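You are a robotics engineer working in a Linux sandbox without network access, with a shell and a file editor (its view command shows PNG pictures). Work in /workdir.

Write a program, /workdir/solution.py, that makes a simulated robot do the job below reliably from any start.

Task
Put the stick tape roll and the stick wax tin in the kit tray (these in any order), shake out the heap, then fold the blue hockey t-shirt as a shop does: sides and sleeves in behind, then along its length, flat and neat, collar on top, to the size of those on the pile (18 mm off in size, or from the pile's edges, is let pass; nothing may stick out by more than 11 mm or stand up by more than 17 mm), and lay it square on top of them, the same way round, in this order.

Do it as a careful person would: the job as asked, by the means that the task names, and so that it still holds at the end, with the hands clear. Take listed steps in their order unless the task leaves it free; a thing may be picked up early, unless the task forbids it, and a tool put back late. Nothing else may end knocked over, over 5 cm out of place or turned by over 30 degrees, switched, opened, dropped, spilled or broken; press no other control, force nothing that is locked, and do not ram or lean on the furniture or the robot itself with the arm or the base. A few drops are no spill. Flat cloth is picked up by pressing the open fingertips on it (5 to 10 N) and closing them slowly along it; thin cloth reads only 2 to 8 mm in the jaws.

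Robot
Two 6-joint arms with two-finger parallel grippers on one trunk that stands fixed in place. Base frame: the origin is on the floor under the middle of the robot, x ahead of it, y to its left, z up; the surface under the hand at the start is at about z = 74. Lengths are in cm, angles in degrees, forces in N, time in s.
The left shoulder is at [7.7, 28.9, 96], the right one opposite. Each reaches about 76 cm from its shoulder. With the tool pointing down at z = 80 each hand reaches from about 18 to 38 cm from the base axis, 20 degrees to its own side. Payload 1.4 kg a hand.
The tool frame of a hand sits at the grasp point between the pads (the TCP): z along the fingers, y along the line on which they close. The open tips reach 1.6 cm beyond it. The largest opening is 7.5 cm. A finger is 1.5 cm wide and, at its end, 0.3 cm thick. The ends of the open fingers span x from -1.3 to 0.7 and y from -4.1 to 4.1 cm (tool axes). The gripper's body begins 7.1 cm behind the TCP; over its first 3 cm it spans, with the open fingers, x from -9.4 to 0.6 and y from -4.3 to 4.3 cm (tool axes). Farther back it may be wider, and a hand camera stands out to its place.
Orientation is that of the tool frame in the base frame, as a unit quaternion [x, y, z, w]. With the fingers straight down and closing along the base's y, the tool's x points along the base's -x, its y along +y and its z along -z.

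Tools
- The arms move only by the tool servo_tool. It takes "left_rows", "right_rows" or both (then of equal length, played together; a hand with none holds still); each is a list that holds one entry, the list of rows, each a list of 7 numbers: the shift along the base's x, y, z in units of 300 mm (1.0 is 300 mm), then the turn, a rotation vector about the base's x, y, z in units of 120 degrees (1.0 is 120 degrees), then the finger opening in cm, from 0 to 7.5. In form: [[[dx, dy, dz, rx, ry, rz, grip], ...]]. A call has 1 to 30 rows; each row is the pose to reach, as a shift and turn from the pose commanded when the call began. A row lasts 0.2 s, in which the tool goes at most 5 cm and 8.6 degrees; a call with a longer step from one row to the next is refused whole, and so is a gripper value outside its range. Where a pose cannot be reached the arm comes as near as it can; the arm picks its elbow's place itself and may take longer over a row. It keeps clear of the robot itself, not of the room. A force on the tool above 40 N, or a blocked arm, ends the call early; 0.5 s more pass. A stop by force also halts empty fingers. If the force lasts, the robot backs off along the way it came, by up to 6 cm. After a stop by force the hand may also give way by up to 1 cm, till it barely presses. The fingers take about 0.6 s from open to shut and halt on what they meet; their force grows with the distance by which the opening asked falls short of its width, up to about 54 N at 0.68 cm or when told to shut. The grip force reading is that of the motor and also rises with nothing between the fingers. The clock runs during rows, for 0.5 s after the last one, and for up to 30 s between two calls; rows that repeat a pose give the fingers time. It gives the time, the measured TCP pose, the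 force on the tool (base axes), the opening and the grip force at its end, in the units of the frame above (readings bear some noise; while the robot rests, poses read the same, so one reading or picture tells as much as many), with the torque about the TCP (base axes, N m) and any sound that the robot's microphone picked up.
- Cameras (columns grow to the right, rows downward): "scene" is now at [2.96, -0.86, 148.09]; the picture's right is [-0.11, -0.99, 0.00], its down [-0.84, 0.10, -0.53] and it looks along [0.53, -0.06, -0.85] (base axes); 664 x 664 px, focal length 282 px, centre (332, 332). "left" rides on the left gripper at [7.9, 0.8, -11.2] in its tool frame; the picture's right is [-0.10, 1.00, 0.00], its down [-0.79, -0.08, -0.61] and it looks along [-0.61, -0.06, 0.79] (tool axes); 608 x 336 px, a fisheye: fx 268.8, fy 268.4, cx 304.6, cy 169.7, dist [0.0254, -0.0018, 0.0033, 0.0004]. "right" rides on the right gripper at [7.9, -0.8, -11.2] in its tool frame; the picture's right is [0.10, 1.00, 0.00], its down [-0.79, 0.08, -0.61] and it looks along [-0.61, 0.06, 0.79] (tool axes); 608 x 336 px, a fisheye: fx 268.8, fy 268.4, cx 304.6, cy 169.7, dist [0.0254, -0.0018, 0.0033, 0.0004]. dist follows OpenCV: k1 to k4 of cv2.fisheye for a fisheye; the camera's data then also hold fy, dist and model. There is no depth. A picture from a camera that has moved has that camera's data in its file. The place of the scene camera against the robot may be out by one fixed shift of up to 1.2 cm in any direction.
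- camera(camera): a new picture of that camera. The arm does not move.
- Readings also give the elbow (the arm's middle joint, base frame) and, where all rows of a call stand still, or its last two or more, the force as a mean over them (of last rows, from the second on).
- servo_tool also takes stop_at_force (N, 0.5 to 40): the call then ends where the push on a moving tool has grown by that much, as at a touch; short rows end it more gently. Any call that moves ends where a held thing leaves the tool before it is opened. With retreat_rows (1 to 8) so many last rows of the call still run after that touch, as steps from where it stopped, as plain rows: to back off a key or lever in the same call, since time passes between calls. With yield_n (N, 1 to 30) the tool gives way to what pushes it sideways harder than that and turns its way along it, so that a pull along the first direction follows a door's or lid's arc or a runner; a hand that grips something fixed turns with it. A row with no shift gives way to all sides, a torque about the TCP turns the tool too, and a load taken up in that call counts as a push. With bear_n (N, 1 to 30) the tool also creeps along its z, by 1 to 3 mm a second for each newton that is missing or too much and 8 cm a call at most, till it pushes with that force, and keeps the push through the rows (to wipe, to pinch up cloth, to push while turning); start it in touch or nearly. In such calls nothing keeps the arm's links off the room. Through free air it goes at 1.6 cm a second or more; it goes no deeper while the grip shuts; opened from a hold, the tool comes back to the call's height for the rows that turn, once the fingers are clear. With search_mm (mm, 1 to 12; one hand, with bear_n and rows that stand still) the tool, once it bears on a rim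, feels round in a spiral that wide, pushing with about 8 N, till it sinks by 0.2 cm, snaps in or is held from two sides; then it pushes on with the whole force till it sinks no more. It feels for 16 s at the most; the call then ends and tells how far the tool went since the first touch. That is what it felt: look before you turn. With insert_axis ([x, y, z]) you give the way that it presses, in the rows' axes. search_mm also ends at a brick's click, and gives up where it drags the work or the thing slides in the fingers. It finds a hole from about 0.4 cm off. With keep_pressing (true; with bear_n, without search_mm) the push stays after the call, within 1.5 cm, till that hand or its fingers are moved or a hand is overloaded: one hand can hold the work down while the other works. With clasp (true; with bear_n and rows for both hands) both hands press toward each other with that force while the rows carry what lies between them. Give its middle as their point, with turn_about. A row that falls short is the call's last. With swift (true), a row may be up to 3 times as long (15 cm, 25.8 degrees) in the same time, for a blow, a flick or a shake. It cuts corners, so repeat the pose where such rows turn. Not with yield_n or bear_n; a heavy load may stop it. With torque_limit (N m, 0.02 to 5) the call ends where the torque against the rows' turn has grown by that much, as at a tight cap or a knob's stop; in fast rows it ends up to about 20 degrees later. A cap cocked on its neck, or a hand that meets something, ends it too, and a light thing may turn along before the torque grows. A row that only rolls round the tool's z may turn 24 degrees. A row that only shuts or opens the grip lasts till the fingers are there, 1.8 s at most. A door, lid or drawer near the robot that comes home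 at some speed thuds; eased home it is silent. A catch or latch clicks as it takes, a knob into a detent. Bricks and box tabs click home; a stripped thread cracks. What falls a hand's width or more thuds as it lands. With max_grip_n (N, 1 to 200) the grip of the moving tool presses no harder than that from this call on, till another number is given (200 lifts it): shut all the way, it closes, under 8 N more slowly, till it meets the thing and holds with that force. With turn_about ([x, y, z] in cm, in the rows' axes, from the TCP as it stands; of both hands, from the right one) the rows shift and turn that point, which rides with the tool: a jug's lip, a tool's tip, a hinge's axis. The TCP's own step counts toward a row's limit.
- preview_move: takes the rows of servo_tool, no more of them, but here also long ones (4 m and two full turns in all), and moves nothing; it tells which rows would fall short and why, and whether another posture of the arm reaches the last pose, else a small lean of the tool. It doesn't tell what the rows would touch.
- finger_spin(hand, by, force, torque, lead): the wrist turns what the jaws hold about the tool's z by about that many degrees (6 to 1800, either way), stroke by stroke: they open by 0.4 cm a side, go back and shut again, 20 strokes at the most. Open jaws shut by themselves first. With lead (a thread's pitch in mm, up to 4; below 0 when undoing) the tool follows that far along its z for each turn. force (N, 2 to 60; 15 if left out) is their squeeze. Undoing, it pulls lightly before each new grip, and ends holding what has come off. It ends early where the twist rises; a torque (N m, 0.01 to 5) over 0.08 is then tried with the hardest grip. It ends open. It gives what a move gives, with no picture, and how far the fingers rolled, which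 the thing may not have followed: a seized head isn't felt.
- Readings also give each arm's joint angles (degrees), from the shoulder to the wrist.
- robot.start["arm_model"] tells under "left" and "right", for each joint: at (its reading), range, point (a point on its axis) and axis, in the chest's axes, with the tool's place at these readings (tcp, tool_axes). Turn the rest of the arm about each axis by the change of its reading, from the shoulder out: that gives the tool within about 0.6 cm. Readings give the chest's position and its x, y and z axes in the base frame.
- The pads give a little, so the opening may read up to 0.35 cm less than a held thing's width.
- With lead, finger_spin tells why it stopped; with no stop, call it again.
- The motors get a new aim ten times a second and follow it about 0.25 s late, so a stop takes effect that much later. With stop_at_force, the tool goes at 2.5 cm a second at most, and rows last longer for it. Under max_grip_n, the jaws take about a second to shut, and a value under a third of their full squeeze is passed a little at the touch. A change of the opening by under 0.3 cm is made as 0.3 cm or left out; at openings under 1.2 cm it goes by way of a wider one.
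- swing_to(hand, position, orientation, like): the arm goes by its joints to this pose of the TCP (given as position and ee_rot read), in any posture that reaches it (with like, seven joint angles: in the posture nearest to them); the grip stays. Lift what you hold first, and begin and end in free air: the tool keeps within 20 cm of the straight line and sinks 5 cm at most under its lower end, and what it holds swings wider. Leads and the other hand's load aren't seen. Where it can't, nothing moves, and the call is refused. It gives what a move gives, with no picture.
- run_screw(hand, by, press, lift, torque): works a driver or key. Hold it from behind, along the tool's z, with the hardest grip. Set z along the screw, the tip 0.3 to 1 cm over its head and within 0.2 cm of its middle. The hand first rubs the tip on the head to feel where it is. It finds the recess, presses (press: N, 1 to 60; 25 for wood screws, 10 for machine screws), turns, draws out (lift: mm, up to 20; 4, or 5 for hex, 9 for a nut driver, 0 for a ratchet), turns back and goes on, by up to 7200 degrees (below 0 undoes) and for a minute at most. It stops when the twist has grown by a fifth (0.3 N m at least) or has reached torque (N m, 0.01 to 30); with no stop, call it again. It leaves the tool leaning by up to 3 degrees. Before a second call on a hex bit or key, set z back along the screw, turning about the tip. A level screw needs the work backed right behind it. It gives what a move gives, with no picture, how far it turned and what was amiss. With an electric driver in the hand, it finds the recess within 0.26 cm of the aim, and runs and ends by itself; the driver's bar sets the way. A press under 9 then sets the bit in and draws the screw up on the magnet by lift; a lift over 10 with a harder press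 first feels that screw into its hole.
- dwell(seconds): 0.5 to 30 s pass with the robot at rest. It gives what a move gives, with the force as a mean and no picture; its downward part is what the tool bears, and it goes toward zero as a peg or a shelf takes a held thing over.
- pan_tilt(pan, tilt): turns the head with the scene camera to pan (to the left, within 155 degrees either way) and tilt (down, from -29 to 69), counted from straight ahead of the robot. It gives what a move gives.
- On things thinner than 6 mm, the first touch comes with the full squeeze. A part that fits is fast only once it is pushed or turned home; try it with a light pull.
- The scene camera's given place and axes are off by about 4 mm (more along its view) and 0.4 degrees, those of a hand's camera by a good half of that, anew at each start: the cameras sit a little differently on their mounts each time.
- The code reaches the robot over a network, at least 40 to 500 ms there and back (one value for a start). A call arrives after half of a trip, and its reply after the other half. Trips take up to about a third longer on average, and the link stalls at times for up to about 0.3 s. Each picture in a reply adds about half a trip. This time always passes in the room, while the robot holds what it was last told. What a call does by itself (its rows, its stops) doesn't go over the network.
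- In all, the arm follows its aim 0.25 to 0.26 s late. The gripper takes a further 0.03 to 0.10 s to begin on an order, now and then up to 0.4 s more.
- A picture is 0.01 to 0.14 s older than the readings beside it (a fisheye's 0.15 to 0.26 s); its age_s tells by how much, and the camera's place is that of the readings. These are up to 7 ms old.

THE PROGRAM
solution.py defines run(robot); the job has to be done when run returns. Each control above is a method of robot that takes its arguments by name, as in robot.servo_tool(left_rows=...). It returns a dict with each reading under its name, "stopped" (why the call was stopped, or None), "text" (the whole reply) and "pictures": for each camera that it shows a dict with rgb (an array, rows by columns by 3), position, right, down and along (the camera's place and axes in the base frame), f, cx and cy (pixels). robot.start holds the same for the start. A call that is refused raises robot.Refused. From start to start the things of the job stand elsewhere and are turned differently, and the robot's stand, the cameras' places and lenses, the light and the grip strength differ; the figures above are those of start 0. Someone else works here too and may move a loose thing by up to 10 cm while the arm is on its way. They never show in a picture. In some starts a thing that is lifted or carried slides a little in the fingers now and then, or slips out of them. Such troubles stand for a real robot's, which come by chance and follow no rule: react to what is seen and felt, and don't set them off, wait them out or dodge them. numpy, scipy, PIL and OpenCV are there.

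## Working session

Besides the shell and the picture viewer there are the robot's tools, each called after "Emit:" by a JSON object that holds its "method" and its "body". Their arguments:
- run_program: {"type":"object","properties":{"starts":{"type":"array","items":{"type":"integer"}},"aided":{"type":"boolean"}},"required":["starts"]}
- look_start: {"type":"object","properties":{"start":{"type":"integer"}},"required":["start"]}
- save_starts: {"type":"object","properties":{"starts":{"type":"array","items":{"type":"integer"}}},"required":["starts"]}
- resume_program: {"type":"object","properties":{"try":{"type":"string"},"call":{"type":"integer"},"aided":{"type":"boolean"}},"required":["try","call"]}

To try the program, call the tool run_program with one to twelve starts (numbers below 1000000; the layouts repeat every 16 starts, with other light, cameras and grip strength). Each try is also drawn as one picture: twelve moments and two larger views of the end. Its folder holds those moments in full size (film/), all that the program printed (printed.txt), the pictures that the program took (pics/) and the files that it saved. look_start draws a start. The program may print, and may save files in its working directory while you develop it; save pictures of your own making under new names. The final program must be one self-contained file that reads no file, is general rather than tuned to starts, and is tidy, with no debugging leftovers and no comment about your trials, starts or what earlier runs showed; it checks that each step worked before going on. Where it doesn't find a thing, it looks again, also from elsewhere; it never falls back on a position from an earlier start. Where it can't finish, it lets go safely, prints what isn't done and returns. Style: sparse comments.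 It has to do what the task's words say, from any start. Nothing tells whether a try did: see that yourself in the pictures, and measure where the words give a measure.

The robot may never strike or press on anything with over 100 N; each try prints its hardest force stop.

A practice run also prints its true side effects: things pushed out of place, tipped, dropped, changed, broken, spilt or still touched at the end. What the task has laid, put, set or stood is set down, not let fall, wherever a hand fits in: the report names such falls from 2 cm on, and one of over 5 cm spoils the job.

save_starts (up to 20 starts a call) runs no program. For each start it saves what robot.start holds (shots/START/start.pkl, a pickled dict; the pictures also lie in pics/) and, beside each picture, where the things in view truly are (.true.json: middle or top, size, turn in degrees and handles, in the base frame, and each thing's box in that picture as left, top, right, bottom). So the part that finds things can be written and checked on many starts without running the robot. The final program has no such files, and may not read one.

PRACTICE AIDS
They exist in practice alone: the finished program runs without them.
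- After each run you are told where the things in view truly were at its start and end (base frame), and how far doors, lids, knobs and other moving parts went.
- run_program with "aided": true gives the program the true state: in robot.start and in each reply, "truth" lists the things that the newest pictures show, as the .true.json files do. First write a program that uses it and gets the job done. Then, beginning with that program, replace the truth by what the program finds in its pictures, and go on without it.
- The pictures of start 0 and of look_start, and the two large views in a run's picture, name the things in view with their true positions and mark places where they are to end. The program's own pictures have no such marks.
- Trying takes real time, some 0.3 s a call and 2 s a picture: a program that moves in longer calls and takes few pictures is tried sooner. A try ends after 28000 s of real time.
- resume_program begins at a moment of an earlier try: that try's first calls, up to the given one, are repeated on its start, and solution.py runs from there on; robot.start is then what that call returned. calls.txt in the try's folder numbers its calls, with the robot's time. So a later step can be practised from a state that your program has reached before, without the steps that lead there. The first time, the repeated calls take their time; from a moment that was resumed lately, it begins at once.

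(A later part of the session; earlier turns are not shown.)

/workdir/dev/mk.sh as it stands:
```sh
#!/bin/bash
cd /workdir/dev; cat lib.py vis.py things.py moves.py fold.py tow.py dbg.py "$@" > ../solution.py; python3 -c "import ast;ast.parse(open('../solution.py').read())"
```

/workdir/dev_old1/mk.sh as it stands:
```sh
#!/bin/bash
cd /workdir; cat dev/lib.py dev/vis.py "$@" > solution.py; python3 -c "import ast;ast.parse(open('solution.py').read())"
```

```bash
cd /workdir; cat dev/things.py dev/moves.py
```

```text
# ---------------------------------------------------------------- tape roll and wax tin

GRASP_Z = TABLE + 2.3
HEAD = (-18, 55)


def look_for(A, find):
    """find(view) in the usual view, then with the arms farther off, then with the head turned."""
    A.park()
    found = find(A.scene())
    if found is None:
        A.park(angle=85)
        for pan, tilt in (HEAD, (15, 50), (-45, 50), (0, 69), (-15, 35)):
            A.robot.pan_tilt(pan=pan, tilt=tilt)
            found = find(A.scene())
            if found is not None:
                break
        A.robot.pan_tilt(pan=HEAD[0], tilt=HEAD[1])
    return found


def choose_slot(tray, hand, taken):
    """A place in the tray, in its own axes, that leaves room for the other thing."""
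    slots = np.array([(a, b) for a in np.arange(-4, 4.1, 0.5) for b in np.arange(-1.6, 1.7, 0.8)])
    far = stretch_to(hand, tray(*slots.T))
    cost = 0.4 * np.maximum(far - 61, 0) ** 2 + np.abs(slots[:, 1]) + 1.5 * np.maximum(np.abs(slots[:, 0]) - 3.5, 0)
    others = slots if taken is None else tray.local(taken)[None]
    total = cost[:, None] + (cost if taken is None else 0) + 2.0 * np.maximum(7.2 - norm(slots[:, None] - others), 0) ** 2
    i, j = np.unravel_index(total.argmin(), total.shape)
    return slots[j if taken is None and far[j] > far[i] else i]


def holding_point(p, R, z):
    return xyz(p - 0.6 * R[:2, 2] + 0.3 * R[:2, 0], z)


def plan_carry(hand, p, target, obstacles):
    """Cost and tool axes for taking a round thing at p and for setting it down, still level, at target."""
    room, options = outside_by(obstacles), []
    for pitch in range(0, 46, 5):
        puts = [(tip, tool(radial(hand, target), pitch + tip)) for tip in (0, 5, 10, 15) if pitch + tip <= 50]
        puts = [(tip, R) for tip, R in puts if min(margin(hand, holding_point(target, R, GRASP_Z + h), R) for h in (0.5, 5)) >= 3]
        for off in range(-75, 76, 15) if puts else ():
            take = tool(radial(hand, p) + off, pitch)
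            at = holding_point(p, take, GRASP_Z)
            if min(margin(hand, at + h * UP, take) for h in (0, 6)) >= 3:
                *fingers, camera = sample(room, to_cell([p + 4.2 * take[:2, 1], p - 4.2 * take[:2, 1], (at + take @ CAMERA)[:2]]), 9)
                cost = (0.1 * pitch + 0.6 * puts[0][0] + 0.03 * abs(off) + 4 * sum(max(2.0 - f, 0) for f in fingers)
                        + 0.15 * max(pitch - 25, 0) * max(4.0 - max(camera, 0), 0))
                options.append((cost, take, puts[0][1]))
    return min(options, key=lambda o: o[0], default=None)


def take_round(A, hand, name, p, take):
    A.travel({hand: (holding_point(p + A.offset[hand], take, GRASP_Z + 5.5), take, 7.5)}, clear=TABLE + 14)
    for look in range(4):
        A.last = A.robot.dwell(seconds=0.5)
        seen = find_round(A.close_up(hand), name, A.edge - 1, p)
        if seen is None or norm(seen - p) > 3.2:
            raise Trouble(f'the {name} is not where it was')
        miss = holding_point(seen, take, GRASP_Z + 3.0) - A.pos(hand)
        log('  seen', seen - p, 'miss', miss)  # DEV
        if look and abs(miss @ take[:, 1]) < 0.4 and norm(miss) < 1.0:
            break
        A.move(hand, A.cmd[hand][0] + miss, n=3)
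    A.offset[hand] = seen - p
    A.move(hand, A.cmd[hand][0] + miss - 3.0 * UP, n=4, stop_at_force=14)
    if A.pos(hand)[2] > GRASP_Z + 1.2:
        raise Trouble(f'a finger came down on the {name}')
    A.move(hand, grip=0, max_grip_n=36)
    state(A, hand, 'gripped')  # DEV
    if abs(A.width(hand) - ROUND[name][1]) > 0.8:
        raise Trouble(f'the {name} is not in the fingers')


def put_round(A, hand, name, slot, take, put):
    size, level = ROUND[name][1], A.pos(hand)[2]
    for _ in range(3):
        over = holding_point(A.tray(*slot) + A.offset[hand], put, level + 5.5)
        A.travel({hand: (over, leaned(hand, over, put), 0)}, clear=level + 5.5)
        seen = find_tray(A.scene(), A.edge, A.tray)
        log('  tray', A.tray.o, A.tray.yaw, seen and (seen.o, seen.yaw))  # DEV
        if seen is not None and norm(seen(*slot) - A.tray(*slot)) < 1.5:
            break
        A.tray = look_for(A, lambda view: find_tray(view, A.edge)) or A.tray
        slot = slot if norm(A.tray(*slot) - over[:2]) < norm(A.tray(*-slot) - over[:2]) else -slot
        put = rot(UP, radial(hand, A.tray(*slot)) - yaw_of(put)) @ put
    rest = level + 0.5 + 2.5 * abs(take[2, 2] - put[2, 2])
    for share in (1, 0.4):
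        if abs(A.width(hand) - size) > 1.0:
            raise Trouble(f'the {name} slipped out')
        low = holding_point(A.tray(*slot * share) + A.offset[hand], put, rest) + A.cmd[hand][0] - A.pos(hand)
        put = leaned(hand, low + 4.5 * UP, put, 1.0)
        A.move(hand, low + 4.5 * UP, put, n=2)
        A.move(hand, low, n=5, stop_at_force=10)
        state(A, hand, 'put')  # DEV
        if A.pos(hand)[2] < rest + 1.2:
            break
        A.move(hand, xyz(A.cmd[hand][0], rest + 4.5), n=2)
    else:
        raise Trouble(f'the {name} does not go down in the tray')
    A.move(hand, grip=min(size + 1.0, 7.5), max_grip_n=200)
    over = A.cmd[hand][0] + 8 * UP - 2 * xyz(put[:, 2], 0)
    A.move(hand, over, leaned(hand, over, put), n=4)


def stow(A, name, p, taken):
    view = A.scene()
    obstacles = (view.plan('blue') | view.plan('yellow', TABLE + 2) | view.plan('teal', ROUND_TOP)
                 | view.plan('dark', ROUND_TOP - 1) & (GRID[..., 0] > A.edge))
    obstacles &= norm(GRID - p) > ROUND[name][1] / 2 + 1.2
    options = []
    for hand in SIDE:
        slot = choose_slot(A.tray, hand, taken)
        plan = plan_carry(hand, p, A.tray(*slot), obstacles)
        options += [(*plan, hand, slot)] if plan else []
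    if not options:
        raise Trouble(f'no arm reaches both the {name} and the tray')
    _, take, put, hand, slot = min(options, key=lambda o: o[0])
    log(name, hand, p, slot, 'take', take[:, 2], 'put', put[:, 2])  # DEV
    try:
        take_round(A, hand, name, p, take)
        put_round(A, hand, name, slot, take, put)
    except Trouble:
        if A.grip[hand] == 0:
            if A.width(hand) > 2:
                A.travel({hand: (holding_point(p + A.offset[hand], take, GRASP_Z + 1.5), take, 0)}, clear=GRASP_Z + 5.5)
                A.move(hand, xyz(A.cmd[hand][0], GRASP_Z), n=3, stop_at_force=10)
            A.move(hand, grip=7.5, max_grip_n=200)
        raise


def stow_both(A):
    """Returns the names of the things that are not seen in the tray."""
    for attempt in range(9):
        A.tray = look_for(A, lambda view: find_tray(view, A.edge))
        places = {name: look_for(A, lambda view: find_round(view, name, A.edge)) for name in ROUND}
        places = {name: p for name, p in places.items() if p is not None and A.tray}
        inside = {name: p for name, p in places.items() if distance_to_box(A.tray, np.subtract(TRAY, ROUND[name][1]), p) < 0.5}
        left = [name for name in places if name not in inside]
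        log('things', A.tray and A.tray.o, places)  # DEV
        if len(inside) == len(ROUND) or attempt == 8 or (attempt > 1 and not left):
            return [name for name in ROUND if name not in inside]
        try:
            if left:
                name = left[attempt % len(left)]
                stow(A, name, places[name], next(iter(inside.values()), None))
        except Trouble as trouble:
            print('Trying again:', trouble)
            log('TROUBLE', trouble)  # DEV


# ---------------------------------------------------------------- handling cloth

HOVER = 2.8
OPENING = 2.6
PITCHES = (0, 6, -6, 12, -12, 18, -18, 24, 29, 33, 37, 40, 43)


def can_stand(A, hand, p, R, spare=0.0):
    """Whether the fingertips can come down at p, and spare cm farther out."""
    at = xyz(p + A.offset[hand], TABLE) - TIP * R[:, 2]
    camera = at + R @ CAMERA
    if A.tray and camera[2] < TABLE + 7 and distance_to_box(A.tray, TRAY, camera) < 3.5:
        return False
    return all(margin(hand, at + d, R) >= 2.5 for d in (xyz(spare * dirv(radial(hand, at)), 0), HOVER * UP - [1.4, 0, 0]))


def stance(A, hand, points, yaw, slack=40):
    """Cost and tool axes for the fingertips to stand level at the points, closing across the line of yaw or nearly."""
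    points, found = np.reshape(points, (-1, 2)), [(math.inf, None)]
    for off in range(-slack, slack + 1, 10):
        for facing in (yaw + off, yaw + off + 180):
            turned = abs(wrap(facing - radial(hand, points.mean(0))))
            for pitch, spare in ((pitch, spare) for spare in (2.0, 0.7) for pitch in PITCHES if turned < 112):
                R = tool(facing, pitch)
                if all(can_stand(A, hand, p, R, spare) for p in points):
                    gap = min(gap_between(**{hand: (xyz(p + A.offset[hand], TABLE) - TIP * R[:, 2], R), OTHER[hand]: A.cmd[OTHER[hand]]})
                              for p in points)
                    cost = abs(off) * min(1, 45 / slack) ** 2 + 0.8 * abs(pitch) + 0.1 * turned - 15 * spare + 20 * max(3 - gap, 0)
                    found.append((cost, R))
                    break
    return min(found, key=lambda f: f[0])


def pitch_of(R):
    return math.degrees(math.asin(R[:2, 2] @ dirv(yaw_of(R))))


def sight(A, hand, p, R, mask, height):
    """Learns how far from the scene camera's places the hand finds the cloth. A low view tells little about distance."""
    shift, misfit = shift_of_outline(A.close_up(hand), mask, p, A.offset[hand], height + A.floor[hand])
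    log('  outline', hand, 'at', p, 'was', A.offset[hand], 'now', shift, 'misfit', misfit, 'pitch', pitch_of(R), 'yaw', yaw_of(R))  # DEV
    if misfit > 0.9 or norm(shift) > 6:
        raise Trouble('the t-shirt is not where it was')
    facing = dirv(yaw_of(R))
    A.offset[hand] = shift + facing * (facing @ (A.offset[hand] - shift)) * np.clip((pitch_of(R) - 10) / 45, 0, 0.65)


def touch(A, hand, p, R, opening, mask=None, thick=0.3, force=6):
    """Sets the open fingertips on the cloth; with a mask, the hand's camera corrects the place first."""
    if R is None:
        raise Trouble('the cloth is out of reach')
    over = xyz(p + A.offset[hand], TABLE + thick + HOVER) - TIP * R[:, 2]
    if norm(over - A.cmd[hand][0]) < 6:
        A.move(hand, over, R, opening, n=2)
    else:
        A.travel({hand: (over, R, opening)}, clear=TABLE + 10)
    if mask is not None:
        sight(A, hand, p, R, mask, thick)
    steeper = (tool(yaw_of(R), pitch) for pitch in np.arange(pitch_of(R), 47, 2))
    R = next((R2 for R2 in steeper if can_stand(A, hand, p, R2, 1.2)), R)
    aim = xyz(p + A.offset[hand] - 1.8 * R[:2, 2], TABLE + A.floor[hand] + 0.6)
    low = A.tip(hand) + aim - A.felt_tip(hand) - TIP * R[:, 2]
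    before = A.last[hand + '_ft_force'][2]
    A.play({hand: [(low + lift * UP, R, opening) for lift in (1.2 + thick, 0.6, 0)]})
    for _ in range(3):
        A.play({hand: [A.now(hand)] * 4}, bear_n=force)
        if A.last[hand + '_ft_force'][2] - before > 0.4 * force:
            break
    A.floor[hand] = float(np.clip(A.felt_tip(hand)[2] - TABLE - 0.2, -0.3, 1.2))
    state(A, hand, 'touch'); log('    off aim', (A.felt_tip(hand) - aim))  # DEV


def holds(A, hand):
    return A.grip[hand] == 0 and 0.03 < A.width(hand) < 2.5


def pinch(A, hand, p, yaw, inward, mask, opening=OPENING, slack=40, thick=0.3):
    """Pinches the cloth at p, farther inward and wider after a miss. Returns the point that the inner finger took."""
    usual = A.offset[hand]
    for miss in range(3):
        R = stance(A, hand, p, yaw, slack)[1]
        touch(A, hand, p, R, opening, mask, thick, 6 + miss)
        at, R = A.cmd[hand]
        openings = [*np.arange(opening - 0.6, 1.25, -0.6), 0, 0]
        A.play({hand: [(at + 0.02 * (-1) ** i * UP, R, g) for i, g in enumerate(openings)]}, bear_n=6 + miss)
        if A.width(hand) > 1.2:
            A.move(hand, grip=0, n=3)
        state(A, hand, 'closed')  # DEV
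        if holds(A, hand):
            A.offset[hand] = (A.offset[hand] + usual) / 2
            return p + R[:2, 1] * np.sign(R[:2, 1] @ inward) * opening / 2
        A.move(hand, grip=opening)
        p, opening = p + 0.6 * unit(inward), opening + 0.6
    raise Trouble('the cloth does not come up in the fingers')


def make_way(A, hand, shift=(0, 0)):
    """Raises what the hand holds a little and leans the wrist out of the other arm's way."""
    p, R = A.cmd[hand]
    A.move(hand, *giving_way(hand, p + xyz(shift, 2.0), tool(yaw_of(R)), 28), n=3)


def check_hold(A, hands):
    if not all(holds(A, h) for h in hands):
        raise Trouble('the cloth has slipped from the fingers')


def carry(A, paths, step=3.5):
    if not A.glide(paths, step):
        if max(norm(A.felt_tip(h) - points[-1]) for h, (points, _) in paths.items()) > 2.5:
            raise Trouble('the move with the cloth was cut short')
    check_hold(A, paths)


def nudge(A, shifts, step=1.5):
    carry(A, {h: ([A.tip(h) + shift], A.cmd[h][1]) for h, shift in shifts.items()}, step)


def to_height(A, hand, height):
    return UP * (TABLE + A.floor[hand] + height - A.felt_tip(hand)[2])


def let_go(A, onward, opening=2.5):
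    """Opens, strokes on along the given shifts to uncurl the cloth's end, and lifts."""
    rows = {}
    for h, shift in onward.items():
        tip, R = A.tip(h), A.cmd[h][1]
        way = [tip + xyz(shift, 0) * k + UP * z for k, z in ((0.5, 0.1), (1, 0.4), (1.2, 3), (1.2, 7))]
        rows[h] = [(*A.cmd[h], opening)] + [(*tip_pose(h, p, R, 1.0), opening) for p in way]
    A.play(kept_apart(rows) if len(rows) == 2 else rows)


def slide(A, start, end):
    """Presses on the folded cloth at start and draws it over the table to end."""
    options = {h: stance(A, h, through([start, start, end], n=3).tolist() + [start], heading(end - start), 30) for h in SIDE}
    hand = min(options, key=lambda h: options[h][0])
    touch(A, hand, start, options[hand][1], 7.0, force=4)
    at, R = A.cmd[hand]
    A.play({hand: [(at + xyz(shift, 0), R, 7.0) for shift in through([(0, 0), end - start + 1.5 * unit(end - start)], 1.8)]}, bear_n=4)
    state(A, hand, 'slid'); log('    wanted', end + A.offset[hand])  # DEV
    A.play({hand: [(*tip_pose(hand, A.tip(hand) + z * UP, R, 1.0), 7.0) for z in (2, 6)]})
    A.park()
```

```bash
cd /workdir; cat dev/fold.py
```

```text
# ---------------------------------------------------------------- folding

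HALF = {'left': 9.7, 'right': 10.1}
HELD = {'left': (1.6, 15.4), 'right': (33.8, 21.9)}
SHOULDER = 47.4


def beyond(value, limit):
    return np.maximum(value - limit, 0)


def strain(hand, points, height=0.0):
    """How awkward it is for the fingertips to be at the points."""
    points = np.reshape(points, (-1, 2))
    far = stretch_to(hand, points)
    over = beyond(far, 58 + height)
    return float((over + 0.5 * over ** 2 + 4 * beyond(22 + 0.4 * np.clip(far - 44, 0, 16), points[:, 0])).sum())


def crowding(box, size, points, room):
    short = 0.0 if box is None else float(beyond(room, distance_to_box(box, size, points).min()))
    return 3 * short + 1.5 * short ** 2


def side_cost(A, G, s, spare=0.0):
    """For taking up the side s of the t-shirt at G: the left hand has the hem corner, the right the cuff."""
    hem, cuff = G(1.5 - spare, s * 16.7), G(33.2, s * 23.1)
    return (strain('left', hem, -5) + strain('right', cuff, 1.5) + 6 * beyond(A.edge + 1.5, min(hem[0], cuff[0]))
            + crowding(A.tray, TRAY, np.array([hem, cuff]), 5) + crowding(A.pile, PILE, np.array([hem, cuff]), 5))


def turned_in_cost(A, G, s):
    return sum(strain(h, G(a, s * (2 * HALF[h] - b - 1.5)), 3) for h, (a, b) in HELD.items())


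def shoulder_pull(A, G):
    """How far the strip at G has to slide toward its hem for both hands to reach its shoulders, and at what cost."""
    def cost(pull):
        hem = G(-pull, np.array([-10, 10]))[:, 0]
        return (sum(strain(h, G(SHOULDER - 1 - pull, s * 9.5), -1) for h, s in SIDE.items())
                + beyond(A.edge - 13, hem.mean()) ** 1.5 + 0.15 * pull)

    pull = min(range(0, 45, 2), key=cost)
    return pull, cost(pull)


def rolling_place(A, G):
    """How far along its length the strip at G has to move for the last fold, and at what cost."""
    def cost(ahead):
        return (sum(strain(h, G(ahead + 44, s * 8.3), 12) + strain(h, G(ahead + 3, s * 8.3), -8) for h, s in SIDE.items())
                + 0.6 * (beyond(A.edge + 0.5, G(ahead, np.array([-10, 10]))[:, 0]) ** 1.5).sum() + 0.03 * ahead)

    ahead = min(range(-20, 36), key=cost)
    return ahead, cost(ahead)


def strip_cost(A, G):
    pull, awkward = shoulder_pull(A, G)
    awkward += rolling_place(A, G)[1]
    rim = np.concatenate([G(np.arange(-pull, 52, 3.0), b) for b in (-10.4, 10.4)])
    return awkward + crowding(A.tray, TRAY, rim, 2.5) + crowding(A.pile, PILE, rim, 2.5)


def best_frame(cost, starts):
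    def score(q):
        return -cost(Frame(q, q[2]))

    q, value = max((climb(score, q, (2, 3, 4), 3) for q in sorted(starts, key=score)[-3:]), key=lambda f: f[1])
    return Frame(q, q[2]), -value


def place_for_folding(A, F):
    """Where to draw the open t-shirt by its left side, so that all the folds are within reach."""
    def cost(G):
        return (strain('right', G(33.8, 19.4), 13) + turned_in_cost(A, G, 1) + side_cost(A, G, -1, 1.0) + turned_in_cost(A, G, -1)
                + strip_cost(A, G) + 6 * beyond(A.edge + 0.5, G(0, 10)[0]) + 0.1 * norm(G.o - F.o) + 0.25 * abs(G.yaw - F.yaw))

    return best_frame(cost, [(A.edge + x, y, yaw) for x in (2, 5, 8) for y in range(-16, 5, 4) for yaw in (-24, -16, -8, 0)])


def make_room(A, F, mask):
    """Draws the open t-shirt to the right if its left cuff is out of reach."""
    def cost(G):
        return side_cost(A, G, 1) + 0.4 * norm(G.o - F.o) + crowding(A.pile, PILE, G(*SHIRT.T), 1.5)

    G = min((Frame(F(-back, -right), F.yaw) for right in range(14) for back in range(right // 3 + 1)), key=cost)
    log('room', G.o - F.o, cost(F), cost(G))  # DEV
    if cost(F) - cost(G) < 6:
        return False
    way = unit(F.local(G.o))
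    pinch(A, 'right', F(25.3 - 16.7 * way[0] / way[1], -16.7), F.yaw, F.v, mask)
    carry(A, {'right': ([A.tip('right') + xyz((G.o - F.o) * k, 1.2) for k in (0.2, 1)], A.cmd['right'][1])}, 1.5)
    let_go(A, {'right': -2 * F.v})
    return True


def take_side(A, F, mask, s):
    """Returns the points of the t-shirt that the hands hold, as (a, distance from the middle line)."""
    cuff = Frame(F(32.6, s * 24.23), F.yaw + s * 28)
    seam = [p for p in F(np.arange(1.5, 10), np.full(9, s * 16.7)) if p[0] > A.edge + 0.5]
    corner = next((p for p in seam if stance(A, 'left', p - 0.5, F.yaw + s * 25, 50)[1] is not None), F(10, s * 16.7))
    held = {'left': pinch(A, 'left', corner, F.yaw + s * 25, F.u - 2 * s * F.v, mask, slack=50)}
    make_way(A, 'left', -s * F.v)
    held['right'] = pinch(A, 'right', cuff(0, -s * 1.3), cuff.yaw, -s * cuff.v, mask)
    return {h: F.local(p) * [1, s] for h, p in held.items()}


def turn_in(A, G, s, held, start, aim):
    """Folds the held side over, the hands' cameras telling how wide the flap is. start: hand -> way points so far."""
    paths = {}
    for (h, (a, b)), crest, slant in zip(held.items(), (5.0, 8.5), (OPT.get('slant', 20), 28)):
        end = G(a + 0.4, s * (2 * aim[h] - b + 2.7), 2.6 + A.floor[h]) + xyz(A.offset[h], 0)
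        first = start[h][-1]
        arch = [xyz(first + (end - first) * t, max(TABLE + A.floor[h] + crest * k, first[2] * (t < 0.6)))
                for t, k in ((0.1, 0.5), (0.28, 0.9), (0.5, 1), (0.78, 0.72))]
        paths[h] = ([*arch, end], facing_within(h, end, G.yaw - s * slant))
    carry(A, paths, 3.0)
    facts(A, 'held', True)  # DEV
    for look in range(2):
        shifts = {}
        for h, (a, b) in held.items():
            view, tip, z = A.close_up(h), A.felt_tip(h)[:2], 0.6 + A.floor[h]
            flap = middling(cloth_ends(view, tip + np.arange(-5, 4.1)[:, None] * G.u, s * G.v, z, 17))
            wide = 0.75 * (look == 0) if flap is None else b - 1.5 - flap - aim[h]
            if h == 'left':
                hem = middling(cloth_ends(view, tip - s * np.arange(2.5, 6)[:, None] * G.v, -G.u, z - 0.3, 8))
                along = 0.0 if hem is None else np.clip(a + 0.4 - hem, -3, 3)
            log('  flap', h, 'held', a, b, 'flap', flap, 'wide', wide, 'hem', hem)  # DEV
            shifts[h] = xyz(along * G.u - s * G.v * np.clip(1.8 * wide, -3, 6), 0) + to_height(A, h, 2.0)
        if look and max(map(norm, shifts.values())) < 1.0:
            break
        nudge(A, shifts)
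    let_go(A, {h: -OPT.get('brush', 2.5) * s * G.v for h in SIDE})
    for h in SIDE: A.close_up(h)  # DEV
    A.park()


def fold_side(A, F, mask, s, aim, G=None):
    """Turns in the side s, after drawing the t-shirt by it from F to G."""
    held = take_side(A, F, mask, s)
    if G is not None:
        ends = {h: G(a, s * (b - 0.22 * z), z) + xyz(A.offset[h], 0) for (h, (a, b)), z in zip(held.items(), (4.0, 11.5))}
        carry(A, {h: ([xyz(0.8 * A.tip(h) + 0.2 * end, end[2]), end], tool(G.yaw)) for h, end in ends.items()}, 2.0)
        facts(A, 'drawn', True)  # DEV
    turn_in(A, G or F, s, held, {h: [A.tip(h)] for h in SIDE}, aim)


def look_at_shirt(A, folded=0, near=None):
    A.park()
    view = A.scene()
    mask = view.cloth(0.4)
    F, misfit = fit_shirt(mask, folded, near)
    facts(A, 'shirt'); log('FIT', folded, F.o, F.yaw, misfit)  # DEV
    return view, mask, F


def second_aim(view, F, s):
    """Half widths for the second fold that make up for the first, which is on the side s."""
    aim = {}
    for h, stations in zip(SIDE, (np.arange(1.5, 12), np.arange(28.0, 44))):
        first = middling(cloth_ends(view, F(stations, 0 * stations), s * F.v, 0.8, 22))
        aim[h] = HALF[h] - 0.3 * (h == 'left') + (0 if first is None else np.clip(HALF[h] - first, -1.5, 1.5))
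    log('   first', cloth_ends(view, F(np.arange(1.5, 48, 3), np.zeros(16)), s * F.v, 0.8, 22), aim)  # DEV
    return aim


def fold_sides(A):
    view, mask, F = look_at_shirt(A)
    if make_room(A, F, mask):
        view, mask, F = look_at_shirt(A)
    G, cost = place_for_folding(A, F)
    log('place', G.o, G.yaw, cost, shoulder_pull(A, G))  # DEV
    fold_side(A, F, mask, 1, {'left': HALF['left'] - 1.0, 'right': HALF['right'] - 0.3}, G)
    view, mask, F = look_at_shirt(A, 1, G.yaw)
    fold_side(A, F, mask, -1, second_aim(view, F, 1))
    return F


def look_at_strip(A, yaw):
    mask = A.scene().cloth(0.9)
    points = GRID[mask]
    if points[:, 0].min() < A.edge + 1 and abs(yaw) < 60:
        F = Frame(points.mean(0), yaw)
        points = points[F.local(points)[:, 0] > F.local(points[points[:, 0] < A.edge + 1])[:, 0].max() + 1]
    F, length, sides = oblong(points, yaw)
    facts(A, 'strip'); log('STRIP', F.o, F.yaw, length, '\n', sides.T, np.diff(sides).T)  # DEV
    return mask, Frame(F(length - 48.6, 0), F.yaw)


def take_shoulders(A, F):
    for _ in range(3):
        mask, F = look_at_strip(A, F.yaw)
        pull = shoulder_pull(A, F)[0]
        log('pull', pull)  # DEV
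        if pull < 3:
            break
        a = next(a for a in range(6, 60) if F(a - pull, 0)[0] > max(A.edge + 2.5, 24))
        slide(A, F(a, 0), F(a - pull, 0))
    points = GRID[mask]
    for h, s in SIDE.items():
        out = dirv(F.yaw + s * 58)
        pinch(A, h, points[np.argsort(points @ out)[-6:]].mean(0) - OPT.get('inset', 1.6) * out, F.yaw - s * 32, -out, mask, OPT.get('corner', 3.0), 20, 0.9)
    return F


def fold_length(A, F):
    """Draws the strip back onto the table and rolls its upper half over the lower, low enough to keep the sleeves in."""
    held = {h: F.local(A.felt_tip(h) - xyz(A.offset[h], 0)) for h in SIDE}
    span = (held['left'][1] - held['right'][1]) / 2 - 0.2
    mid = (held['left'][1] + held['right'][1]) / 2

    def over(G, way, face=85):
        return {h: ([G(a, s * span, z + A.floor[h]) + xyz(A.offset[h], 0) for a, z in way],
                    facing_within(h, G(way[-1][0], s * span), G.yaw - s * face)) for h, s in SIDE.items()}

    draw = max(rolling_place(A, Frame(F(0, mid), F.yaw))[0], 1)
    H = Frame(F(draw, mid), F.yaw)
    carry(A, over(H, [(held['left'][0] - draw + 1, 3), (44, 8)], 32), 2.5)
    points = GRID[A.scene().cloth()]
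    a = H.local(points)[:, 0]
    seen, _, sides = oblong(points[(a > 4) & (a < 22)], F.yaw)
    facts(A, 'ahead'); log('HEM', 'draw', draw, H.o, seen.o, seen.yaw, 'span', span, '\n', sides.T)  # DEV
    if abs(seen.yaw - F.yaw) < 14 and abs(H.local(seen.o)[1]) < 6:
        H = Frame(seen(-4, 0), seen.yaw)
    carry(A, over(H, [(35, 7.5), (24, 7.5)]), 3.5)
    carry(A, over(H, [(14, 8), (6.5, 7.5)]), 3.5)
    for look in range(2):
        to_hem, to_side = {}, []
        for h, s in SIDE.items():
            view, tip, z = A.close_up(h), A.felt_tip(h)[:2], 0.6 + A.floor[h]
            hem = middling(cloth_ends(view, tip - s * np.arange(0.0, 4)[:, None] * H.v, -H.u, z, 12))
            to_hem[h] = H.local(tip - A.offset[h])[0] if hem is None else hem
            to_side.append(middling(cloth_ends(view, tip - (to_hem[h] - np.arange(0.7, 3, 0.5))[:, None] * H.u, s * H.v, z, 6)))
            log('  sights', h, hem, to_side[-1], H.local(tip - A.offset[h]))  # DEV
        sideways = 0.0 if None in to_side else np.clip((to_side[0] - to_side[1]) / 2, -2.5, 2.5)
        if look: break  # DEV
        ends = {h: A.tip(h) + xyz(H.u * (OPT.get('short', 3.2) - to_hem[h]) + H.v * sideways, 0) for h in SIDE}
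        carry(A, {h: ([end, end + to_height(A, h, 2.8)], A.cmd[h][1]) for h, end in ends.items()}, 1.5)
    facts(A, 'down', True)  # DEV
    let_go(A, {h: -OPT.get('brush', 2.5) * H.u for h in SIDE})
    for h in SIDE: A.close_up(h)  # DEV
    A.park()
    return H.yaw + 180
```

```bash
cd /workdir; cat dev/tow.py dev/dbg.py dev/e8.py
```

```text
# ---------------------------------------------------------------- onto the pile

def towing_path(A, start, goal, trail):
    """The hand's places and headings that take the point trailing it from start to goal, each (point, heading)."""
    t = np.linspace(0, 1, 41)
    distance = norm(goal[0] - start[0])

    def roll(q):
        headings = np.interp(t, np.linspace(0, 1, 9), [start[1], *q[1:], goal[1]])
        steps = dirv((headings[1:] + headings[:-1]) / 2) * q[0] / 40
        points = start[0] + np.r_[[[0, 0]], np.cumsum(steps, 0)]
        return points + trail * dirv(headings), headings, points

    def residuals(q):
        hand, headings, points = roll(q)
        late = 1 + 2 * np.clip(1.5 - (1 - t[1:]) * distance / 16, 0, 1)
        return np.r_[6 * (points[-1] - goal[0]), 2 * beyond(stretch_to('right', hand), 70), 0.15 * (q[0] - distance),
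                     0.06 * late * np.diff(headings), beyond(min(A.edge + 8, start[0][0]), points[:, 0])]

    bearing = goal[1] + wrap(heading(goal[0] - start[0]) - goal[1])
    guess = np.interp(np.arange(1, 8), (0, 3, 5, 8), (start[1], bearing, bearing, goal[1]))
    return roll(least_squares(residuals, [distance, *guess], bounds=([0] + [-720] * 7, 720)).x)


def tow(A, yaw):
    A.park('right', angle=85)
    view = A.scene()
    pile, mask = find_pile(view) or A.pile, view.cloth(1.2)
    F, length, sides = oblong(GRID[mask], yaw)
    size = (length, float(np.median(np.diff(sides))))
    facts(A, 'packet'); log('PACKET', F.o, F.yaw, size, 'print', print_area(view, mask, 2.0), 'pile', pile.o, pile.yaw, '\n', sides.T)  # DEV
    held = np.array([1.5 - length / 2, np.median(sides[:3, 0]) + 1.5])
    reach, slant = norm(held), heading(held)
    trail = reach + 77 / reach
    corner = F(length / 2 + held[0], held[1])
    pinch(A, 'right', corner, F.yaw + slant, -dirv(F.yaw + slant), mask, OPT.get('tow', 5.0), 20, 1.2)
    F = Frame(F(length / 2, 0), F.yaw)
    twist = wrap(yaw_of(A.cmd['right'][1]) - F.yaw - slant)

    goal = Frame(pile(0.5, 0), pile.yaw + 1.6)

    def trailing(P, lead=0.0):
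        return P(*held) + trail * dirv(P.yaw + slant - lead), P.yaw + slant - lead

    def ground(points):
        drape = PILE_TOP * np.clip(1.15 - distance_to_box(pile, PILE, points) / 8, 0, 1)
        return np.maximum(drape, A.felt_tip('right')[2] - TABLE - 1.2 - 0.4 * norm(points - F(*held)))

    for stop in OPT.get('stops', (32, 15, 7, 0)):
        hand, headings, points = towing_path(A, trailing(F), trailing(goal, 3.5), trail)
        left = np.linspace(1, 0, len(points)) * norm(np.diff(points, axis=0)).sum()
        n = max(int((left >= stop).sum()), 2)
        hand += A.tip('right')[:2] - hand[0]
        hand = base_of('right') + (hand - base_of('right')) * np.minimum(1, 71 / stretch_to('right', hand))[:, None]
        lift = np.clip(np.maximum((14 - distance_to_box(pile, PILE, hand)) / 9, (stretch_to('right', hand) - 56) / 10), 0, 1)
        z = TABLE + A.floor['right'] + 1.8 + lift * np.interp(left, (3, 14), (PILE_TOP, OPT.get('lift', 5.5)))
        way = through(np.c_[hand, z, headings / 20][:n], 3.0)
        rows = [(*tip_pose('right', p[:3], facing_within('right', p, 20 * p[3] + twist), 3), 0) for p in way]
        A.play({'right': rows})
        check_hold(A, ['right'])
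        guess = Frame(points[n - 1] + (trail - reach) * dirv(headings[n - 1]), headings[n - 1] - slant)
        F = guess
        F, cover = fit_packet(A.scene(), guess, size, ground)
        if cover < 0.6 or abs(F.yaw - guess.yaw) > 35:
            F = guess
        facts(A, 'tow'); state(A, 'right', 'tow'); log('TOW', stop, 'guess', goal.local(guess.o), guess.yaw - goal.yaw, 'seen', goal.local(F.o), F.yaw - goal.yaw, 'cover', cover)  # DEV
    for _ in range(2):
        along, across = Frame(F.o, F.yaw + slant).local(goal.o)
        share = (trail - reach) / trail
        swing = (across * share + math.radians(goal.yaw - F.yaw) * trail * 0.35) / (share ** 2 + 0.35)
        shift = Frame((0, 0), F.yaw + slant)(np.clip(0.8 * along, -2.5, 0.0), 0.8 * swing)
        if norm(shift) < 0.5 or cover < 0.6:
            break
        nudge(A, {'right': xyz(shift * min(1, 4 / norm(shift)), 0)})
        F, cover = fit_packet(A.scene(), F, size, ground)
        log('TRIM', shift, 'seen', goal.local(F.o), F.yaw - goal.yaw, 'cover', cover)  # DEV
    A.close_up('right')  # DEV
    let_go(A, {'right': (0, 0)}, 3.5)
    A.park(angle=85)
    F, cover = fit_packet(A.scene(), F, size, ground=lambda points: np.full(len(points), PILE_TOP))
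    facts(A, 'end'); log('END', goal.local(F.o), F.yaw - goal.yaw, cover)  # DEV
    A.travel({'right': (*tip_pose('right', xyz(pile.o + 2 * dirv(radial('right', pile.o)), TABLE + 20), tool(radial('right', pile.o), -10)), 7.5)}); A.close_up('right'); A.park(angle=85)  # DEV


import os, time, traceback
LOG = open('log.txt', 'a') if __name__ != 'lib' else None
T0 = time.time()
START = int(os.getcwd().split('start')[-1].split('_')[0]) if 'start' in os.getcwd() else 0


def log(*a):
    with np.printoptions(precision=1, suppress=True, linewidth=200):
        print(*[round(x, 2) if isinstance(x, float) else x for x in a], file=LOG, flush=True)


def state(A, hand, tag=''):
    r = A.last
    log(f"{tag:8s} t={r['clock']:.1f} real={time.time() - T0:.0f}", hand, 'tip', A.felt_tip(hand), 'cmd', A.tip(hand), 'F', r[hand + '_ft_force'], 'w', r[hand + '_width'], 'gf', r[hand + '_grasp_force'], r['stopped'] or '')


def facts(A, tag='', shoot=False):
    if shoot:
        A.picture('scene')
    sh = [t for t in getattr(A, 'truth', None) or [] if 'blue' in t['name']]
    if sh:
        pts = np.array(sh[0]['own_corners'] + [sh[0]['neck']])
        log('  PTS', tag, f"t={A.last['clock']:.0f}", ' '.join('%s(%.1f,%.1f,%.1f)' % (n, *p) for n, p in zip('hR hL sL sR nk'.split(), pts)), 'top', sh[0]['top_z'])


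import pickle
RUN = int(os.getcwd().split('/')[-1][:3]) if os.getcwd().split('/')[-1][:3].isdigit() else 0


class Counted:
    def __init__(self, robot, n=0):
        self.r, self.n, self.start, self.Refused = robot, n, robot.start, robot.Refused

    def __getattr__(self, name):
        def call(**k):
            self.n += 1
            return getattr(self.r, name)(**k)
        return call


def mark(A, name, *args):
    d = {k: v for k, v in A.__dict__.items() if k not in ('robot', 'last')}
    flat = lambda v: ('F', v.o, v.yaw) if hasattr(v, 'yaw') else v
    pickle.dump(({k: flat(v) for k, v in d.items()}, [flat(v) for v in args]), open(f'mark_{A.robot.n}.pkl', 'wb'))
    log('MARK', name, A.robot.n)
    return args[0] if args else None


def restore(robot, run, n):
    A = Arms(Counted(robot, n))
    d, args = pickle.load(open(f'/workdir/runs/{run}/mark_{n}.pkl', 'rb'))
    full = lambda v: Frame(*v[1:]) if isinstance(v, tuple) and isinstance(v[0], str) else v
    A.__dict__.update({k: full(v) for k, v in d.items()})
    return (A, *map(full, args))


OPT = {}


def run(robot):
    A = Arms(Counted(robot))
    try:
        A.park(angle=85)
        A.robot.pan_tilt(pan=HEAD[0], tilt=HEAD[1])
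        view = A.scene()
        A.edge, A.pile = find_edge(view), find_pile(view)
        log('edge', A.edge, OPT)
        log('left out', stow_both(A))
        F = mark(A, 'strip', fold_sides(A))
        F = mark(A, 'shoulders', take_shoulders(A, F))
        tow(A, mark(A, 'packet', fold_length(A, F)))
    except Exception:
        log(traceback.format_exc())
        facts(A, 'fail', True)
```

```bash
cd /workdir; dev/mk.sh e8.py
```

```text
(no output)
```

Emit:
{"method": "run_program", "body": {"starts": [9,12,15,11], "aided": true}}

```text
start 9: the program ran to its end; ended at 253 s after 164 calls; force stops 0; side effects: hk tee is still touched; picture: runs/020_start9/film.png
truly, at the start (base frame, cm): stick tape roll middle [30.9, 19.3, 75.2], turned -74.0 degrees; tray top [59.4, 25.3, 74.4], turned -113.0 degrees; stick wax tin middle [38.6, 11.0, 75.2], turned -91.0 degrees; blue hockey t-shirt middle [51.8, -17.5, 74.2], its own corners (two of the hem, then the upper outer ends) [[24.6, -33.9, 74.2], [27.1, 2.5, 74.3], [66.3, 9.0, 74.3], [62.6, -45.7, 74.3]], the middle of its top edge [74.1, -19.0, 74.2], 100% lying open; kit tray middle [59.4, 25.3, 75.7], turned -113.0 degrees
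truly, at the end (base frame, cm): stick tape roll middle [62.7, 24.7, 75.6], turned -56.0 degrees; tray top [59.4, 25.3, 74.4], turned -113.0 degrees; stick wax tin middle [56.4, 27.2, 75.6], turned -64.0 degrees; blue hockey t-shirt middle [21.3, -10.0, 62.7], its own corners (two of the hem, then the upper outer ends) [[19.4, 2.5, 56.0], [22.3, -8.7, 74.2], [21.5, -11.8, 71.0], [22.8, -4.1, 42.8]], the middle of its top edge [22.2, -2.4, 71.3], 10% lying open

start 12: the program ran to its end; ended at 146 s after 100 calls; force stops 0; side effects: hk tee is still touched; picture: runs/020_start12/film.png
truly, at the start (base frame, cm): stick tape roll middle [33.7, 25.4, 75.2], turned -117.0 degrees; tray top [48.9, 12.5, 74.4], turned -86.0 degrees; stick wax tin middle [34.7, 11.7, 75.2], turned -77.0 degrees; blue hockey t-shirt middle [52.2, -17.6, 74.2], its own corners (two of the hem, then the upper outer ends) [[25.5, -34.7, 74.2], [27.0, 1.7, 74.3], [66.0, 9.3, 74.3], [63.8, -45.5, 74.3]], the middle of its top edge [74.6, -18.5, 74.2], 100% lying open; kit tray middle [48.9, 12.5, 75.7], turned -86.0 degrees
truly, at the end (base frame, cm): stick tape roll middle [51.9, 13.1, 75.6], turned -127.0 degrees; tray top [48.9, 12.5, 74.4], turned -86.0 degrees; stick wax tin middle [45.2, 12.1, 75.6], turned -68.0 degrees; blue hockey t-shirt middle [50.2, -12.6, 74.5], its own corners (two of the hem, then the upper outer ends) [[23.7, -26.1, 74.2], [28.6, -4.8, 76.2], [59.1, -4.3, 77.5], [58.5, -38.8, 74.1]], the middle of its top edge [72.3, -13.2, 74.2], 81% lying open; folded red t-shirt middle [48.1, -62.2, 77.1], turned -66.0 degrees; folded grey t-shirt middle [47.8, -61.9, 75.0], turned -68.0 degrees; kit tray middle [48.9, 12.5, 75.7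], turned -86.0 degrees

start 15: the program ran to its end; ended at 286 s after 159 calls; force stops 0; side effects: none; picture: runs/020_start15/film.png
truly, at the start (base frame, cm): stick tape roll middle [26.6, -3.1, 75.2], turned -73.0 degrees; tray top [44.8, 10.5, 74.4], turned -86.0 degrees; stick wax tin middle [40.5, -6.0, 75.2], turned -55.0 degrees; blue hockey t-shirt middle [45.6, -33.6, 74.2], its own corners (two of the hem, then the upper outer ends) [[19.0, -50.8, 74.2], [20.3, -14.4, 74.3], [59.3, -6.6, 74.3], [57.3, -61.4, 74.3]], the middle of its top edge [68.0, -34.4, 74.2], 100% lying open; kit tray middle [44.8, 10.5, 75.7], turned -86.0 degrees
truly, at the end (base frame, cm): stick tape roll middle [46.8, 11.8, 75.6], turned -37.0 degrees; tray top [43.3, 11.4, 74.4], turned -86.0 degrees; stick wax tin middle [40.4, 10.8, 75.6], turned -39.0 degrees; blue hockey t-shirt middle [30.2, -10.1, 75.4], its own corners (two of the hem, then the upper outer ends) [[29.2, -20.6, 74.9], [23.4, -17.8, 74.8], [26.6, -11.3, 74.5], [34.9, -9.5, 76.5]], the middle of its top edge [26.8, -21.2, 74.8], 27% lying open; folded red t-shirt middle [38.1, -81.1, 77.1], turned -78.0 degrees; folded grey t-shirt middle [38.1, -80.1, 75.0], turned -80.0 degrees

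start 11: the program ran to its end; ended at 284 s after 159 calls; force stops 0; side effects: hk tee on the floor; picture: runs/020_start11/film.png
truly, at the start (base frame, cm): stick tape roll middle [37.1, 20.5, 75.2], turned 50.0 degrees; tray top [56.3, 17.5, 74.4], turned -108.0 degrees; stick wax tin middle [30.3, 7.7, 75.2], turned 60.0 degrees; blue hockey t-shirt middle [51.1, -21.8, 74.2], its own corners (two of the hem, then the upper outer ends) [[24.6, -39.3, 74.2], [25.7, -2.8, 74.3], [64.6, 5.2, 74.3], [62.9, -49.7, 74.3]], the middle of its top edge [73.5, -22.5, 74.2], 100% lying open
truly, at the end (base frame, cm): stick tape roll middle [58.7, 16.6, 75.6], turned 53.0 degrees; tray top [56.3, 17.5, 74.4], turned -108.0 degrees; stick wax tin middle [52.6, 19.3, 75.6], turned 89.0 degrees; blue hockey t-shirt middle [28.2, -6.4, 2.1], its own corners (two of the hem, then the upper outer ends) [[26.1, 15.1, 1.5], [35.5, -4.6, 1.9], [21.6, -11.8, 0.1], [27.3, 8.2, 4.8]], the middle of its top edge [23.4, -17.4, 3.4], 27% lying open; kit tray middle [56.3, 17.5, 75.7], turned -108.0 degrees
```

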